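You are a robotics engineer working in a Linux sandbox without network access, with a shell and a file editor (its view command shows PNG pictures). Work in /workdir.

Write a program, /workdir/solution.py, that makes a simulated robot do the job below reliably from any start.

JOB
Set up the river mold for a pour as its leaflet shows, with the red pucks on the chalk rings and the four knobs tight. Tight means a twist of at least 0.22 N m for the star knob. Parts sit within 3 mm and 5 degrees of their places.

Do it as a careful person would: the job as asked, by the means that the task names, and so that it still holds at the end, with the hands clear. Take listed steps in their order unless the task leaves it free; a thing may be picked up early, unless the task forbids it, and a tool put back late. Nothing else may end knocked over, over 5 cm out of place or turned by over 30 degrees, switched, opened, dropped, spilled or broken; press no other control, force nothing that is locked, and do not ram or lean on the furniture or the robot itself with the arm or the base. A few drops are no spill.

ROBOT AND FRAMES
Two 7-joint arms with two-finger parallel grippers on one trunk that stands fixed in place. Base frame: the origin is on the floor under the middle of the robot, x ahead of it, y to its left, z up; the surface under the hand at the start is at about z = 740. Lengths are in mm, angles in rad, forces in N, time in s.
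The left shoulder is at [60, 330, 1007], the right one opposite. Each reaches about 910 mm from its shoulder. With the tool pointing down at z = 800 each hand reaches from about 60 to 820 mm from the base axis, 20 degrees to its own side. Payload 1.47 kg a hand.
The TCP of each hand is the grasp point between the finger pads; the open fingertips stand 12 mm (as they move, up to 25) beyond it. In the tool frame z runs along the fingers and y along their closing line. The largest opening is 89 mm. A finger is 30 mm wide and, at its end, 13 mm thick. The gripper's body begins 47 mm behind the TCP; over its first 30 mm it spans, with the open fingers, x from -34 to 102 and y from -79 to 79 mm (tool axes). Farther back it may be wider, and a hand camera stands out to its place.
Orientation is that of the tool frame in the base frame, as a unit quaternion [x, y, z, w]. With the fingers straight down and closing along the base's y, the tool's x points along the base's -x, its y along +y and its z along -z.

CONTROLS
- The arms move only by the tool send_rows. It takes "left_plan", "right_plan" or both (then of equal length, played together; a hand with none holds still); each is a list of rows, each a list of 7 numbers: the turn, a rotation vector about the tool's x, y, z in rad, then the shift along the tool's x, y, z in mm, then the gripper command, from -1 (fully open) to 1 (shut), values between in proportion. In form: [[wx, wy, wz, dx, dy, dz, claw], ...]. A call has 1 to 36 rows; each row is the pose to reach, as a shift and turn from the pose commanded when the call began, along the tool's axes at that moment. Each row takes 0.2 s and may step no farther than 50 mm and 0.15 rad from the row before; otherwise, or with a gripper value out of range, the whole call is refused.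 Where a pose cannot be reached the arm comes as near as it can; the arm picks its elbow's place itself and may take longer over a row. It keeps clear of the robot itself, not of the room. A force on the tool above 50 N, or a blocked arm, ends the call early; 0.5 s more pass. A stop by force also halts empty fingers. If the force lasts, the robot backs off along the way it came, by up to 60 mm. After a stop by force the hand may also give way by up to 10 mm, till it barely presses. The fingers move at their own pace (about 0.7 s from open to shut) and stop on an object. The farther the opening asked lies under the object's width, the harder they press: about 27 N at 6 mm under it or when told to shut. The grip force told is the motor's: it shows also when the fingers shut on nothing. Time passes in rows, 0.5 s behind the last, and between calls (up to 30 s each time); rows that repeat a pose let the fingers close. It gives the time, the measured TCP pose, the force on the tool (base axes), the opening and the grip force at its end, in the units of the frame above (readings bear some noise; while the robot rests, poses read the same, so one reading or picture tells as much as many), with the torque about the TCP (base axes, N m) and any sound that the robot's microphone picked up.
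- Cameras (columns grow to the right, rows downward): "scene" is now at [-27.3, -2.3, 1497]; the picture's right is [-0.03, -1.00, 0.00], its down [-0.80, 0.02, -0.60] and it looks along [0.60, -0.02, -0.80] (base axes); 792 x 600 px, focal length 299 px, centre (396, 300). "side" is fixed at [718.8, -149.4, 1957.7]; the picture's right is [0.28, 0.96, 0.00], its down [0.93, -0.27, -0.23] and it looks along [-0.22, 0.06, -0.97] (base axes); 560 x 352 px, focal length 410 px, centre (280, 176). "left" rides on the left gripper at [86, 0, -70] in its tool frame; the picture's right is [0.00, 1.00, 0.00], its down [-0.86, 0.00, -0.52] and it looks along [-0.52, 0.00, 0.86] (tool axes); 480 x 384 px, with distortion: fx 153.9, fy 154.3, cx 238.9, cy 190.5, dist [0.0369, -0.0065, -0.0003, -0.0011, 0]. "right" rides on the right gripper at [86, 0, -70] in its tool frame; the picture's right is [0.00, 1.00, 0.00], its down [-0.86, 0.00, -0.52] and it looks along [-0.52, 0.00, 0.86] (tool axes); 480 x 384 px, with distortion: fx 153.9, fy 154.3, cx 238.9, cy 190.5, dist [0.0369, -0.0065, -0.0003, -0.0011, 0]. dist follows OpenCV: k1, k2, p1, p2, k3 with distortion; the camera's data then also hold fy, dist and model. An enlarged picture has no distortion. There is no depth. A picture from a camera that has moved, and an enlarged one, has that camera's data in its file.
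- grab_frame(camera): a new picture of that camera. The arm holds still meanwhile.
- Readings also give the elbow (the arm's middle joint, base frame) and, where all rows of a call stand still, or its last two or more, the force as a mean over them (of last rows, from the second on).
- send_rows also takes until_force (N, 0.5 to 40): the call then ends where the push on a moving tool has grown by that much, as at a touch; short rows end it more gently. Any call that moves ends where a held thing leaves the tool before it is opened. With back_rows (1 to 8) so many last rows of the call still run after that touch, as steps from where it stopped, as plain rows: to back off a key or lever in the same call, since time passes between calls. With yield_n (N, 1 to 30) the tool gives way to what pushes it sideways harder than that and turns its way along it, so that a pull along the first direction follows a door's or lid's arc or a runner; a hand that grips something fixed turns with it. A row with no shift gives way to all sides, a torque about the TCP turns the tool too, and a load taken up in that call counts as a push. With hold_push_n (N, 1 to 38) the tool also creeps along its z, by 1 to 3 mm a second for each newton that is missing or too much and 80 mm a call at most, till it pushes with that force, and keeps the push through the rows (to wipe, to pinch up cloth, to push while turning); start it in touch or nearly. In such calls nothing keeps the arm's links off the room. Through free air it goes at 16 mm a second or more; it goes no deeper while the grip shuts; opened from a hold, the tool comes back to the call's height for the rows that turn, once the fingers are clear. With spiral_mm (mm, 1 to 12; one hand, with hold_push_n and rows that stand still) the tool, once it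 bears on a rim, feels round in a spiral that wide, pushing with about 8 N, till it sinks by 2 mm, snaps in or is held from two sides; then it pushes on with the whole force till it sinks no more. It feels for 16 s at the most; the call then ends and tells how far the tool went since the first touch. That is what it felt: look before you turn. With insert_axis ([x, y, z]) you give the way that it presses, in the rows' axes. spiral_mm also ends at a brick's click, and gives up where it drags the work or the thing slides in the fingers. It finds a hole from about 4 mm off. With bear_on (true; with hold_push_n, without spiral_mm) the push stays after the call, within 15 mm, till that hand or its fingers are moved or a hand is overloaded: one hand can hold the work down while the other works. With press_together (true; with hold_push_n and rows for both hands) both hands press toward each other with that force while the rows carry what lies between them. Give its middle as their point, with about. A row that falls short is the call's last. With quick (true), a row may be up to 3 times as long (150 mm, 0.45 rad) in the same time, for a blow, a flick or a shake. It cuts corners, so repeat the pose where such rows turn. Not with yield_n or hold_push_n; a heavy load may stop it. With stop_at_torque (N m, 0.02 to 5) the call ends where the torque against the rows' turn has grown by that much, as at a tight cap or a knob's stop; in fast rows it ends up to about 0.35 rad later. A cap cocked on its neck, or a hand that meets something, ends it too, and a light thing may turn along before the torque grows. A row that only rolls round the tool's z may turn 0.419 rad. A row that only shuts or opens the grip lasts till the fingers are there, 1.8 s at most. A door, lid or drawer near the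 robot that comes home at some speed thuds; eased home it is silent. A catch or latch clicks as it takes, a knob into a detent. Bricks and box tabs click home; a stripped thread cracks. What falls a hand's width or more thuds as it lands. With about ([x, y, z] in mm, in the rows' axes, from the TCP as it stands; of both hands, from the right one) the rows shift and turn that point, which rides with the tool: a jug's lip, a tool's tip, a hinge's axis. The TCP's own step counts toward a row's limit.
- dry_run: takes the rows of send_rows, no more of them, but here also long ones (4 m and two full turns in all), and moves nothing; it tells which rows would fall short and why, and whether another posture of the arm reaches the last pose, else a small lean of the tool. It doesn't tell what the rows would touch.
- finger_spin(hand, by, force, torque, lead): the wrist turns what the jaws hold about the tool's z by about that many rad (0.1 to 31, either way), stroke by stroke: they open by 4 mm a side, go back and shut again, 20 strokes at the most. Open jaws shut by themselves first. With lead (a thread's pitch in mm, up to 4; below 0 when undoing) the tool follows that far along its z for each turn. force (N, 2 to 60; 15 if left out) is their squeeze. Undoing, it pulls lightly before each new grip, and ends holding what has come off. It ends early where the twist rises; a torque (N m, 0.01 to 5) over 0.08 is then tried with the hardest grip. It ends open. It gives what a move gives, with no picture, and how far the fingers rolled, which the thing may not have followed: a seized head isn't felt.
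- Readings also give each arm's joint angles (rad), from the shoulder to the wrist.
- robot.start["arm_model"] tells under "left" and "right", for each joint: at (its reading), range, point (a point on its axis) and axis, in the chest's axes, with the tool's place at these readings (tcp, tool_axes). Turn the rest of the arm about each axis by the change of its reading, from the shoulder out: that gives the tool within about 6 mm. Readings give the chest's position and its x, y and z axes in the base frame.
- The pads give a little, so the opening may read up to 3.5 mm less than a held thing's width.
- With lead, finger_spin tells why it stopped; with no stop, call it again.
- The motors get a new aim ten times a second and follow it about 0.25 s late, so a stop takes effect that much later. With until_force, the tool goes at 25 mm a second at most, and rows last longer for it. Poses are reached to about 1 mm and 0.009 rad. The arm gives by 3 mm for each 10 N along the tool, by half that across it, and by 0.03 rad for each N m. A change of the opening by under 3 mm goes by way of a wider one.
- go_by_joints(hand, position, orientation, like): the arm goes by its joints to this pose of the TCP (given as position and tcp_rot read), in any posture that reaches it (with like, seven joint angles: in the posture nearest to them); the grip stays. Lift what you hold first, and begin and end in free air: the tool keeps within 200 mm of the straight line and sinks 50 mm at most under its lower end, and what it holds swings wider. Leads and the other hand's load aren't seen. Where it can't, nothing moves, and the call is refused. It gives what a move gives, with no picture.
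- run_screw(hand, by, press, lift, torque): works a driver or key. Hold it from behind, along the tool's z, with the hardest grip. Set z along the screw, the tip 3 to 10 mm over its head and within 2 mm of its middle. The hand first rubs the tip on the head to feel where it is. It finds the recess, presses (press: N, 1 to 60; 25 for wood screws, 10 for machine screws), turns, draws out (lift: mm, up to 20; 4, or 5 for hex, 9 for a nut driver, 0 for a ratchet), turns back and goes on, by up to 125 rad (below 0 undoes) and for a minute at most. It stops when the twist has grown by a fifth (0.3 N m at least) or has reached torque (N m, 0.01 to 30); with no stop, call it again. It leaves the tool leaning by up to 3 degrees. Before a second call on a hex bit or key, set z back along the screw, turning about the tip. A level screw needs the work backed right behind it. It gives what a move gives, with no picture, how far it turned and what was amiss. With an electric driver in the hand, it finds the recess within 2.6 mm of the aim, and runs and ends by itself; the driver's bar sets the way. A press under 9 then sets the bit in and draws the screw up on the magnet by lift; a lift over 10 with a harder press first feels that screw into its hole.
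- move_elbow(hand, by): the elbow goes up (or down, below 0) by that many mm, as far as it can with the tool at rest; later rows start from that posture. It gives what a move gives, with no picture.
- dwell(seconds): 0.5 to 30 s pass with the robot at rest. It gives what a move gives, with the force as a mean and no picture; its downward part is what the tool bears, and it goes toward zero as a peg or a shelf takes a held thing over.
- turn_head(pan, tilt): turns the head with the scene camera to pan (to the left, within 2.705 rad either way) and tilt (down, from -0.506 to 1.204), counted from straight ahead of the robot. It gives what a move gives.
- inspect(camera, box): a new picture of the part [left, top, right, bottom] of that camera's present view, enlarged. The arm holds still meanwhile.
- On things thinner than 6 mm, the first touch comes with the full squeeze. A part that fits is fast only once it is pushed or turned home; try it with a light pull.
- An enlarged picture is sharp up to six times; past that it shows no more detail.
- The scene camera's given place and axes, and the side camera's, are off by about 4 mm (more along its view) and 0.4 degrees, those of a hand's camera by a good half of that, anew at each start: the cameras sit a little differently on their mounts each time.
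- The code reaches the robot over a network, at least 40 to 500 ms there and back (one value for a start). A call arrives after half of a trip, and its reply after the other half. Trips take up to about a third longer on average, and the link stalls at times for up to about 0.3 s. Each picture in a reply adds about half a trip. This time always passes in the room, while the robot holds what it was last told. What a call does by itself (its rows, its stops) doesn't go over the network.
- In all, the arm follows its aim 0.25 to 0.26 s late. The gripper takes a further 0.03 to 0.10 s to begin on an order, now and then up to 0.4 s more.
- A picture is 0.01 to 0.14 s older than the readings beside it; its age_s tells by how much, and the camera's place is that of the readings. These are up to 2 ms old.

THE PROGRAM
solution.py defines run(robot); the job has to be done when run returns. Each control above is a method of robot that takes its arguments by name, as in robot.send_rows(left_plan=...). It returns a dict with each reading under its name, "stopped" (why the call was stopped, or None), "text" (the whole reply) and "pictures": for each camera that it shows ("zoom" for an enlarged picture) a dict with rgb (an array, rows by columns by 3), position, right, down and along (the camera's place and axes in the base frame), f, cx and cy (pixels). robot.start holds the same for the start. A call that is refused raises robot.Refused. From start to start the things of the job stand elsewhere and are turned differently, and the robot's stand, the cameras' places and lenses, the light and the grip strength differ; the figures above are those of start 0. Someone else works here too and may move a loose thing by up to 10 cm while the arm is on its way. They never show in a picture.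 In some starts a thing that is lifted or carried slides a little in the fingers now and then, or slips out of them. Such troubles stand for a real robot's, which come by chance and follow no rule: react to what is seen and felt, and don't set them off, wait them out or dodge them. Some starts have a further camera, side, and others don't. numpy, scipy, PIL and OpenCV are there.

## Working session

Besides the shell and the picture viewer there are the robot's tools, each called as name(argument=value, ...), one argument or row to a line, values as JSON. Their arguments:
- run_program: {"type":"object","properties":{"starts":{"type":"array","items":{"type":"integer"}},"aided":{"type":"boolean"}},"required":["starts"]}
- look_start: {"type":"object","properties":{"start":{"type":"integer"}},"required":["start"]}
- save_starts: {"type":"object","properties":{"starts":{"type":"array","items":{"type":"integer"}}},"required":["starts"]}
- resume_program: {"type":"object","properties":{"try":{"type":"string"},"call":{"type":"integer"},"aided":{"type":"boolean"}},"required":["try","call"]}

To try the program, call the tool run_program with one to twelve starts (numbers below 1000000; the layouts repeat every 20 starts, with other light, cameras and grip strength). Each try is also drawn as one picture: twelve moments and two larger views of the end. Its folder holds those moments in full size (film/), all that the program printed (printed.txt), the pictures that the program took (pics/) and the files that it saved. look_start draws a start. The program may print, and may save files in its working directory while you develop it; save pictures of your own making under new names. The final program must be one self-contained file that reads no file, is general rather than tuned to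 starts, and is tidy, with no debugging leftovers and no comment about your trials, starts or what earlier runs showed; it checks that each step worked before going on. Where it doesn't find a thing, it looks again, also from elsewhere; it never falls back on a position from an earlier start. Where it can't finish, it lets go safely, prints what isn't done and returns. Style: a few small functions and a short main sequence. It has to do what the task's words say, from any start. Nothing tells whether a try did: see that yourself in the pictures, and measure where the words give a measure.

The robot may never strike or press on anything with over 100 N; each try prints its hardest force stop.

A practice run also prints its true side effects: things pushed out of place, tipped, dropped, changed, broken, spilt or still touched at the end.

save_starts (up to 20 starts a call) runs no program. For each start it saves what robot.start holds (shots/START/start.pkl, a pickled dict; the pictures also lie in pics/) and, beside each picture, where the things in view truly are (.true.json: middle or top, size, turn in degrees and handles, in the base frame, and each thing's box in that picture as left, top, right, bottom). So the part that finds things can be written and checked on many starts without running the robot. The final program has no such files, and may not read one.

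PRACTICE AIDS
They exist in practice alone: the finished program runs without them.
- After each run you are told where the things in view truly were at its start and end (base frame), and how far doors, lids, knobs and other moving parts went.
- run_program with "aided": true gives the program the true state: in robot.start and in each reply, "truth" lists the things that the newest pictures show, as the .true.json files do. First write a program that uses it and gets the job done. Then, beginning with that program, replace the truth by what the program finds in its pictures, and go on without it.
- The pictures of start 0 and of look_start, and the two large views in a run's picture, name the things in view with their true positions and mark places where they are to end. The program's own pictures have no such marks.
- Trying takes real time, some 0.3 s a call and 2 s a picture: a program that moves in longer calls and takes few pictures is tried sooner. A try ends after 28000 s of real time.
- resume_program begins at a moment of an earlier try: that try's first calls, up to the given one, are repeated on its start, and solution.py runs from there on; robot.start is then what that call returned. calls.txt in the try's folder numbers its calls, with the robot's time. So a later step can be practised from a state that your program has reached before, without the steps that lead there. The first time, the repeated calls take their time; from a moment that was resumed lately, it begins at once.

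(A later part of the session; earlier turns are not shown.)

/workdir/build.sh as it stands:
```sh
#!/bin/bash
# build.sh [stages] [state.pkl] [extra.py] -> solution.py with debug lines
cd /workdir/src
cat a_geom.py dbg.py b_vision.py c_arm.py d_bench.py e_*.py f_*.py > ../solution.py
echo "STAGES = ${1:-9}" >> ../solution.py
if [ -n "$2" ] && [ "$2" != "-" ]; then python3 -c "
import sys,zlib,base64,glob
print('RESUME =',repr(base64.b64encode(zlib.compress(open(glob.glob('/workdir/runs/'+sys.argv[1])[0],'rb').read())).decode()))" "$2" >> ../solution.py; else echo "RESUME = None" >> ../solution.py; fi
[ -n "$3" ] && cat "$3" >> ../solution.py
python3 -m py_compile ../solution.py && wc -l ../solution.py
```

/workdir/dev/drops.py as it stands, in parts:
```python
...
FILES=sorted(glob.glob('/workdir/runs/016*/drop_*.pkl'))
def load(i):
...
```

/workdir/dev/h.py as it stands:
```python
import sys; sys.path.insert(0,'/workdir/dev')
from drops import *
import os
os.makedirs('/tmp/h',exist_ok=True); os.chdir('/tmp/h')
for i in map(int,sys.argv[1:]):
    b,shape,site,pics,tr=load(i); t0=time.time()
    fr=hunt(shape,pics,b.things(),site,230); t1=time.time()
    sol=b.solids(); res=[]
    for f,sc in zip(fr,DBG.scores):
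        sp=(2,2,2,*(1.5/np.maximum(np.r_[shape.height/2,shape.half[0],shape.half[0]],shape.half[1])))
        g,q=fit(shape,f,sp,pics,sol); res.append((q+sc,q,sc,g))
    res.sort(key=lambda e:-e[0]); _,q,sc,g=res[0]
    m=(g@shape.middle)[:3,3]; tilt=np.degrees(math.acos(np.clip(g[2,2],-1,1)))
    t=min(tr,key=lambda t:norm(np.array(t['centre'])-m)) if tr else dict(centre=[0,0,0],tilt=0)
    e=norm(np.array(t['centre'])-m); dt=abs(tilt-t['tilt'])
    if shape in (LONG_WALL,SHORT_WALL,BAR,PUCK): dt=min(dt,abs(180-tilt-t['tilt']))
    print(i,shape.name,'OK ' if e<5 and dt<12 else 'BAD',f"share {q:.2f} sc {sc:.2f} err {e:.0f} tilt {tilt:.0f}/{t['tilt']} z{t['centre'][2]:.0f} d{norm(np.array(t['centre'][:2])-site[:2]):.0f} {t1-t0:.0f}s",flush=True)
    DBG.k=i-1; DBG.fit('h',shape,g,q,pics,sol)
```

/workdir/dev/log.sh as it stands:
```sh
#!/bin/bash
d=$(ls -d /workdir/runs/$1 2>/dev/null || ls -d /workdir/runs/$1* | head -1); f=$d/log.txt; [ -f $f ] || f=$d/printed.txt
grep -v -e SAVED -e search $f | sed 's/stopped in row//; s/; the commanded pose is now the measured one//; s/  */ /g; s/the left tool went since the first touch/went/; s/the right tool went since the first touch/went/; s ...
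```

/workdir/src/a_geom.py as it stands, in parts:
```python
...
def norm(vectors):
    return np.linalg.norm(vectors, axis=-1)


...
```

```bash
cd /workdir; for d in runs/014* runs/015*; do f=$d/log.txt; [ -f $f ] || f=$d/printed.txt; echo "== $d"; grep -E "TROUBLE|GIVE UP|hand at" $f | cut -c1-150; done; dev/log.sh 015_start4 | sed -n 1,60p
```

```text
== runs/014_start10
== runs/014_start11
[199s #149] TROUBLE the hand was stopped on its way
[200s #150] hand at [576.4 241.9 908.8]
[225s #168] TROUBLE the hand was stopped on its way
[226s #169] hand at [ 462.9 -116.3  908.7]
[577s #485] TROUBLE the fingers missed a knob
[578s #486] hand at [ 733.  -206.6  773. ]
== runs/014_start12
== runs/014_start13
[1348s #658] TROUBLE a knob does not go into its place
[1351s #662] hand at [385.2  93.  769.5]
== runs/014_start14
[527s #420] TROUBLE the hand is held back
[528s #421] hand at [ 496.3 -518.1  794.3]
[1165s #584] GIVE UP LOST knob
== runs/014_start16
[235s #176] TROUBLE a slab is not where it was
[237s #178] hand at [ 492.6 -393.4  792.4]
== runs/014_start17
[1094s #552] GIVE UP LOST knob
== runs/014_start18
[262s #213] TROUBLE a slab is not where it was
[263s #215] hand at [ 645.1 -356.4  794.4]
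== runs/014_start6
== runs/014_start7
[1252s #661] GIVE UP LOST knob
== runs/014_start8
[233s #180] TROUBLE a slab is not where it was
[235s #182] hand at [ 447.5 -350.8  793.1]
[259s #198] TROUBLE the hand is held back
[261s #199] hand at [ 357.4 -339.6  830. ]
== runs/014_start9
[1348s #588] TROUBLE the hand is held back
[1349s #589] hand at [ 776.4 -144.9  893.2]
[1355s #591] GIVE UP LOST knob
== runs/015_start0
[252s #197] TROUBLE the hand is held back
[253s #198] hand at [ 616.3 -376.1  890.7]
[323s #250] TROUBLE the fingers did not get down to a slab
[323s #251] hand at [ 455.1 -281.9  778.2]
== runs/015_start1
== runs/015_start10
[93s #39] TROUBLE a long wall is not where it was
[95s #41] hand at [660.8 175.7 816.3]
== runs/015_start11
[373s #313] TROUBLE the hand is held back
[374s #314] hand at [ 441.7 -312.6  894.4]
[572s #488] TROUBLE a clamp bar is not where it was
[573s #490] hand at [ 531.7 -504.6  791.3]
== runs/015_start16
[228s #176] TROUBLE a slab is not where it was
[229s #178] hand at [ 492.  -393.1  791.6]
== runs/015_start18
== runs/015_start2
== runs/015_start3
== runs/015_start4
[430s #351] TROUBLE a puck is not where it was
[431s #353] hand at [366.4 161.3 887.9]
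== runs/015_start5
[50s #31] calibration [-4.35 -1.95 1.32 0.17 2.94 2.09 0.95 1. -0.09 -1.72 1.28 -1.48 2.44 1.14 1.84] [0.66 1.37 0.49 1.16 0.7 0.94]
[50s #31] mold [514.77 -30.49 759. ] 0.0014527564216646567 head [ 1.64 2.33 0.33 -4.02 0.69 -2.37]
[50s #31] MOVE long wall left [564.17 221.77] -> [448.77 -30.58 797. ] 2.9
[78s #38] sight long wall 0.85 [ 0.4 0.8 0. 0. 0. -1. ] 10
[82s #40] sight long wall 0.83 [-0.6 -0.3 0. 0. 0. -0.5] 11
[85s #43] at grasp [ -1.1 0.1 0.1 2. -10. 1.9]
[86s #44] width 11.9
[91s #47] watch 0.78 0.73 moved [ 0.7 0.1 -2.6 0. 3.6 4.6] 13 off [ 1.1 0.3 107.2 0. 1.9 8.8]
[96s #51] watch 0.58 0.62 moved [ 0.2 -0.1 -0.2 0.1 -1.3 -0.8] 15 off [-0.2 0.2 12.1 -0. 1.5 -9. ]
[98s #55] > left 1 (left hand): touch [1.1, -0.1, 0.8] [0.26, -0.03, 0.03]
[98s #55] watch 0.74 0.76 moved [-0.3 -0. -0.6 -0. -1.8 -0.4] 17 off [-0. 0. -0.4 -1.1 1.3 0.3]
[102s #61] check 0.72 0.72 moved [-0.2 -0.4 0.3 -0. -2.6 -2.2] 19 off [-0.2 -0.3 -0.2 -1.1 -1.3 -1.9] at [448.43 -30.41 796.83]
[102s #61] MOVE long wall left [558.74 181.74] -> [580.77 -30.39 797. ] 3.0
[107s #67] sight long wall 0.79 [-0.9 -0.3 0. 0. 0. -0.4] 20
[110s #69] sight long wall 0.87 [0.7 1.1 0. 0. 0. 2.3] 21
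[113s #72] at grasp [-0.4 0.8 -0.9 -0.1 -4. 1.8]
[114s #73] width 12.0
[120s #76] watch 0.77 0.79 moved [ 0.7 0. -1.4 -0.2 0.1 -0.4] 23 off [ 0.1 0.7 108.9 -5.4 -1.5 -5.6]
[126s #80] watch 0.72 0.71 moved [-1.1 0.2 -0.2 -0.1 -1.1 1. ] 25 off [ 0.5 0.6 12. 6.8 6.7 3.2]
[128s #84] > left 1 (left hand): touch [-0.1, -0.7, -1.3] [-0.05, 0.04, -0.07]
[128s #84] watch 0.86 0.87 moved [ 0.7 -0. 0.5 0. 2.8 0.2] 27 off [ 0.3 -0.7 2.9 -1.4 -3.2 3.5]
[135s #88] watch 0.79 0.79 moved [ 1.3 0. -0.9 0. -0.9 -0.5] 29 off [-0.2 0.6 -0.1 -2.1 1.4 0.2]
[137s #92] watch 0.81 0.80 moved [-0.7 -0. 0. 0. 1. -0.1] 31 off [-0.1 0.4 -0.1 4. 1.1 0.1]
[142s #98] check 0.81 0.81 moved [-0.1 0.2 -0.1 -0. -0.2 -0.2] 33 off [-0.2 0.6 -0.2 4. 0.8 -0.1] at [580.18 -30.63 796.82]
[142s #98] MOVE short wall left [679. 350.] -> [ 514.97 -166.49 797. ] 2.6
[147s #104] sight short wall 0.98 [0.3 0.2 0. 0. 0. 4.5] 34
[151s #106] sight short wall 0.98 [-0.7 0.1 0. 0. 0. -1. ] 35
[154s #109] at grasp [-0.8 -0.6 -0. 1.7 1.1 2.3]
[155s #110] width 12.0
[161s #114] watch 0.50 0.56 moved [ 1.5 -0.6 1.8 -0. -27.3 24.1] 37 off [ 1.8 2.9 112. 0.8 -29.1 22.6]
[166s #118] watch 0.50 0.58 moved [ -1.5 0.8 -1.9 0.1 23.9 -19.7] 39 off [ -1.5 -3.3 49.5 -2.9 25.1 -13.4]
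[168s #122] > left 1 (left hand): touch [-0.1, -0.1, -0.2] [0.01, -0.07, 0.0]
[168s #122] watch 0.69 0.74 moved [ 0.3 0.1 -0.2 0.1 13.8 -1.3] 41 off [ -1.5 -3.8 45.3 -0.3 37. -15.4]
[175s #126] watch 0.82 0.84 moved [-0.1 0.1 -0.1 0. 9.9 0.9] 43 off [-0. 0.1 2.8 1.1 19.1 -0.6]
[177s #130] > left 1 (left hand): touch [-3.0, 1.3, 0.3] [0.04, 0.11, 0.1]
[177s #130] watch 0.65 0.85 moved [ 1.4 -0.2 -0.7 0. -10. 2.5] 45 off [ 0.9 -0.2 0.1 0.5 -0.7 4. ]
[181s #136] check 0.84 0.85 moved [-1.6 -0.2 -1.7 0. 32. 0.4] 47 off [-0.7 -0.4 -1.6 0.5 31.2 4.4] at [ 514.23 -166.87 795.36]
[181s #136] MOVE short wall left [551.33 319.23] -> [514.58 105.51 797. ] 2.7
[188s #143] sight short wall 0.96 [-0.1 0.6 0. 0. 0. -1.7] 48
[192s #145] sight short wall 0.93 [-0.9 -0.2 0. 0. 0. -1.2] 49
[195s #148] at grasp [-0.7 -0.4 0.3 -2.1 -1.9 0.5]
[196s #149] width 12.2
[200s #152] watch 0.57 0.60 moved [ 1.2 0.7 -0.6 0. 0.8 -6. ] 51 off [ 1.3 -1. 109.5 2. 3. -10.4]
[204s #156] watch 0.68 0.66 moved [ 0.2 -0.3 0.3 0. -2.6 6.4] 53 off [-1. 0.5 50.5 -2. -6.8 12.5]
[208s #160] > left 3 (left hand): touch [-0.5, -0.3, 0.8] [0.01, -0.01, -0.04]
[208s #160] watch 0.75 0.90 moved [-0.7 0. -1.4 -0. 5.9 -5.3] 55 off [-0. 0. -0.8 -1.7 4.9 -3.1]
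[212s #166] check 0.83 0.80 moved [ 0.3 -0.3 0.6 -0. -17.8 5. ] 57 off [ 0.3 -0.3 -0.2 -1.7 -12.9 1.9] at [514.87 105.22 796.8 ]
[212s #166] MOVE slab right [ 539.84 -334.1 ] -> [495.87 -30.52 781. ] 4.8
[223s #174] sight slab 0.75 [-1. 0.5 0. 0. 0. 1.3] 58
[228s #176] sight slab 0.68 [ 1. 0.3 0. 0. 0. -1.5] 59
[230s #179] at grasp [-1. 1. -0.3 4. -2. 1.3]
[232s #180] width 47.2
[237s #183] watch 0.46 0.49 moved [ -2.9 0. -2. -0. -14.8 -1.7] 61 off [ -2.8 0.7 102.4 0.5 -14.1 -6.7]
[240s #187] watch 0.48 0.69 moved [ -0.3 -0.1 -2.7 -0. -42.6 1. ] 63 off [ -0.1 -1. 40.6 2.1 -44.2 3.9]
[244s #191] > right 2 (right hand): touch [-0.7, -0.3, -1.5] [0.0, -0.04, -0.03]
[244s #191] watch 0.70 0.71 moved [ 0.1 -0.1 -0.9 0. -3. -0.1] 65 off [-0.5 -0.4 0.4 -2.5 -5.2 4.7]
[248s #197] check 0.68 0.67 moved [ 0.2 -1.4 1.6 0. 3.5 1.1] 67 off [-0.3 -1.8 2. -2.5 -1.8 5.8] at [494.1 -30.26 783.03]
[262s #207] sight slab 0.67 [-0.1 2.4 0. 2.5 1.7 2.4] 68
[265s #209] > left 2 (left hand): touch [0.6, 0.4, 0.6] [0.01, -0.03, -0.02]
[270s #211] check 0.72 0.72 moved [ 0.3 0.1 -0.4 -0. 1.6 1.1] 70 off [ 0.3 0.1 -0.4 -0. 1.6 1.1] at [478.47 -30.81 780.63]
```

```bash
cd /workdir; dev/log.sh 015_start4 | grep -A32 -m1 "MOVE knob" | cut -c1-330; grep -h "spin" runs/015*/log.txt | grep twist | awk '{print $3,$4,$5,$6,$7}' | tr -d '[]' | awk '{print $4}' | sort -n | tr '\n' ' '; grep -h -m3 -B1 "spin.*twist" runs/015_start4/log.txt | cut -c1-600
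```

```text
[526s #444] MOVE knob right [ 685.96 -149.56] -> [ 604.88 -105.36 846. ] 2.6
[532s #450] sight knob 0.7 [ 0.9 0.1 0. 0. 0. -10.9] 145
[536s #452] sight knob 0.66 [-0.2 -0.6 0. 0. 0. -5.6] 146
[539s #455] at grasp [-2.2 1.4 1. 1.9 -2.1 -0.6]
[540s #456] width 35.0
[544s #459] watch 0.60 0.57 moved [ 0.3 0.2 -0.6 -0.1 -0.1 15.4] 148 off [ 0.7 0.2 37.1 0.3 0.3 16.9]
[547s #463] watch 0.63 0.54 moved [ 0.7 0.4 0.8 -0.2 -0.2 4.3] 150 off [ 0.5 -1. 11.5 1.9 -1.1 2.7]
[549s #467] > right 1 (right hand): touch [-0.6, 0.2, 0.0] [0.05, 0.02, -0.02]
[549s #467] watch 0.60 0.59 moved [-0.2 -0.3 -0.2 -0.1 -0.2 4.5] 152 off [ 0.3 0.5 4.7 0.4 -0.2 8.6]
[556s #471] watch 0.65 0.65 moved [-0. 0. 0.4 0. -0.3 -9.4] 154 off [-0.4 0.3 -0. -0.2 -1.5 -8.6]
[558s #475] watch 0.65 0.65 moved [-0. -0.1 0. 0. -0.3 -5.3] 156 off [ -0.4 0.3 -0. 1.4 -1.3 -14. ]
[620s #479] > right fingers rolled: 18.5 | strokes: 7 [-0.1, -0.5, 0.1] [0.0, 0.0, 0.0]
[620s #479] spin [ 604.4 -104.5 854.6] None
[682s #480] > right fingers rolled: 15.708 | strokes: 6 [-0.5, -0.2, -0.4] [-0.02, 0.02, 0.0]
[682s #480] spin [ 606.3 -105.5 853.6] None
[716s #481] > right fingers rolled: 4.067 | strokes: 4 | stopped: the twist at the wrist rose to the torque asked for [-0.2, 0.4, 0.5] [0.03, -0.01, 0.01]
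[716s #481] spin [ 605.9 -105.6 853.8] the twist at the wrist rose to the torque asked for
[719s #484] check 0.29 0.58 moved [ 0.3 0.3 -0.4 0. -0. -469.9] 158 off [ 0.3 0.3 -7.4 0. -0. -469.9] at [ 605.19 -105.03 838.58]
[719s #484] MOVE knob right [ 703.84 -314.16] -> [424.66 44.38 846. ] 2.6
[723s #489] sight knob 0.68 [ 1.9 1.4 0. 0. 0. -10. ] 159
[727s #491] sight knob 0.66 [-1.1 -1.3 0. 0. 0. -0.1] 160
[730s #494] at grasp [-0.2 -1.6 1.9 2.1 3.4 1.6]
[731s #495] width 35.0
[737s #499] watch 0.70 0.70 moved [-0.8 0.2 2.2 0.2 -0.1 6.6] 162 off [ 0.1 -1. 38.8 -2.8 -3.6 3. ]
[740s #503] watch 0.68 0.68 moved [-0. 0. -0. 0.1 -0. 1.9] 164 off [-0.3 -0.7 12. 0.9 2.2 4.1]
[742s #507] > right 1 (right hand): touch [0.8, 0.5, 1.1] [-0.11, 0.02, 0.0]
[742s #507] watch 0.74 0.74 moved [-0.4 -0. -0.3 0. -0.1 -3.4] 166 off [-0.5 -0.1 -0.1 -4.1 3. 1.7]
[806s #511] > right fingers rolled: 18.326 | strokes: 7 [-0.3, -0.9, 0.3] [0.01, -0.02, -0.02]
[806s #511] spin [425.4 45.3 851.3] None
[868s #512] > right fingers rolled: 15.708 | strokes: 6 [-0.3, 0.9, -0.1] [0.0, -0.01, 0.01]
[868s #512] spin [424.2 44.4 850.8] None
[902s #513] > right fingers rolled: 3.91 | strokes: 4 | stopped: the twist at the wrist rose to the torque asked for [0.8, 0.3, -0.2] [-0.02, 0.05, 0.02]
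[902s #513] spin [424.9 44.5 847.6] the twist at the wrist rose to the torque asked for
847.6 849.1 850.2 850.2 850.7 850.8 851.3 851.7 851.7 852.1 852.2 852.5 852.5 852.5 852.5 852.6 852.7 852.7 852.9 852.9 853. 853.2 853.3 853.4 853.4 853.5 853.5 853.8 853.8 854.1 854.5 854.5 854.9 855.2 855.2 855.5 855.7 855.7 856.5 856.9 [716s #481]    > right fingers rolled: 4.067 | strokes: 4 | stopped: the twist at the wrist rose to the torque asked for [-0.2, 0.4, 0.5] [0.03, -0.01, 0.01]
[716s #481] spin [ 605.9 -105.6  853.8] the twist at the wrist rose to the torque asked for
--
[902s #513]    > right fingers rolled: 3.91 | strokes: 4 | stopped: the twist at the wrist rose to the torque asked for [0.8, 0.3, -0.2] [-0.02, 0.05, 0.02]
[902s #513] spin [424.9  44.5 847.6] the twist at the wrist rose to the torque asked for
--
[1086s #544]    > right fingers rolled: 4.538 | strokes: 4 | stopped: the twist at the wrist rose to the torque asked for [-0.2, -0.5, 0.3] [0.0, 0.03, 0.06]
[1086s #544] spin [603.8  44.7 853.3] the twist at the wrist rose to the torque asked for
```

```bash
cd /workdir; grep -h "check" runs/015*/log.txt | wc -l; for d in runs/015*; do awk '/MOVE/{s=$4; if($4=="drag") s="drag"} /check/{print s, $0}' $d/log.txt; done | sed 's/\[[0-9]*s #[0-9]*\]//; s/moved.*off//; s/at \[.*//' | tr -d '[]' | python3 -c "
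import sys,collections,numpy as np
np.set_printoptions(precision=1,suppress=True,linewidth=200)
D=collections.defaultdict(list)
for l in sys.stdin:
    w=l.split(); D[w[0]].append(list(map(float,w[2:10])))
for k,v in D.items():
    v=np.array(v); print(k,len(v),'minshare',v[:,:2].max(1).min(),'max|off|',np.abs(v[:,2:]).max(0),'p90',np.percentile(np.abs(v[:,2:]),90,axis=0))
"
```

```text
206
long 20 minshare 0.68 max|off| [0.6 0.6 1.2 5.3 1.9 2.9] p90 [0.5 0.6 0.8 4.6 1.8 2.1]
short 20 minshare 0.71 max|off| [ 1.6  0.8  2.5  4.1 32.   7.8] p90 [ 1.3  0.5  1.8  3.4 25.3  6.6]
slab 51 minshare 0.54 max|off| [ 1.5  3.7  2.7  6.1 15.4 10.9] p90 [1.2 2.1 1.1 2.5 3.7 5.7]
drag 2 minshare 0.75 max|off| [ 1.8  7.1  0.7  0.1  1.3 22.7] p90 [ 1.8  6.6  0.6  0.1  1.2 20.6]
puck 40 minshare 0.63 max|off| [3.  1.9 1.3 9.1 6.6 8.5] p90 [1.4 1.1 0.7 5.9 3.3 5.8]
clamp 20 minshare 0.53 max|off| [1.3 1.2 1.8 7.1 9.5 7.7] p90 [0.8 1.  0.7 5.2 6.3 4.1]
knob 43 minshare 0.22 max|off| [   3.     1.8   10.7    1.5    0.7 1261. ] p90 [  2.1   0.8   8.    0.1   0.1 844.3]
level 10 minshare 0.89 max|off| [1.6 1.1 1.9 4.6 3.6 7.6] p90 [0.6 0.9 1.4 4.1 3.2 6. ]
```

```bash
cd /workdir; export OMP_NUM_THREADS=1; ./build.sh; python3 - <<'E'
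import sys; sys.path.insert(0,'/workdir/dev')
from drops import *
for i in range(len(FILES)):
    b,shape,site,pics,tr=load(i)
    t=min(tr,key=lambda t:norm(np.array(t['centre'][:2])-site[:2])) if tr else None
    print(i,shape.name,t and (t['tilt'],round(t['centre'][2]),round(norm(np.array(t['centre'][:2])-site[:2]))),end=' | ')
print(t)
E
(python3 dev/h.py 5 7 13 & python3 dev/h.py 21 45 3; wait); cd /tmp/h; python3 -c "
import cv2,numpy as np
cv2.imwrite('/workdir/dev/a.png',np.vstack([cv2.imread(f'd{i:03d}_h.jpg') for i in (5,7,13,21)]))"
```

```text
1300 ../solution.py
0 long wall (0, 781, 30) | 1 clamp bar (90, 753, 47) | 2 puck (0, 751, 150) | 3 short wall (101, 789, 37) | 4 knob (43, 753, 163) | 5 slab (180, 770, 20) | 6 level (0, 747, 161) | 7 slab (0, 808, 27) | 8 level (180, 747, 97) | 9 clamp bar (0, 827, 53) | 10 short wall (90, 765, 39) | 11 knob (90, 757, 198) | 12 puck (30, 755, 89) | 13 slab (0, 808, 44) | 14 clamp bar (90, 753, 110) | 15 knob (180, 769, 127) | 16 puck (180, 751, 113) | 17 short wall (0, 781, 41) | 18 puck (180, 751, 127) | 19 knob (41, 753, 37) | 20 long wall (14, 807, 97) | 21 slab (0, 751, 145) | 22 level (20, 766, 144) | 23 clamp bar (0, 748, 55) | 24 slab (90, 764, 112) | 25 clamp bar (3, 769, 81) | 26 knob None | 27 puck (0, 751, 110) | 28 level (0, 747, 81) | 29 clamp bar (3, 769, 27) | 30 knob (180, 750, 90) | 31 puck (0, 770, 44) | 32 clamp bar (161, 801, 77) | 33 knob (90, 776, 105) | 34 level (0, 747, 42) | 35 clamp bar (2, 808, 52) | 36 knob (90, 776, 179) | 37 knob (90, 757, 74) | 38 knob None | 39 level (90, 772, 63) | 40 knob (0, 750, 130) | 41 knob (180, 791, 4) | 42 short wall (90, 746, 134) | 43 long wall (90, 746, 64) | 44 knob (41, 772, 112) | 45 slab (1, 772, 57) | 46 puck (180, 11, 197) | 47 clamp bar (17, 779, 51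) | 48 level (90, 753, 233) | {'name': 'bubble level', 'centre': [675.0, 66.0, 753.0], 'size': [26.0, 26.0, 15.0], 'yaw': 88.0, 'tilt': 90, 'foot_top_z': [735.0, 770.0]}
5 slab BAD share 0.50 sc 1.04 err 17 tilt 100/180 z770 d20 13s
21 slab BAD share 0.61 sc 1.01 err 8 tilt 123/180 z773 d168 14s
7 slab BAD share 0.36 sc 0.99 err 29 tilt 100/0 z808 d27 13s
45 slab BAD share 0.44 sc 1.03 err 28 tilt 77/1 z772 d57 13s
13 slab BAD share 0.31 sc 0.95 err 43 tilt 78/5 z826 d49 13s
3 short wall BAD share 0.63 sc 1.11 err 92 tilt 1/101 z789 d37 13s
```

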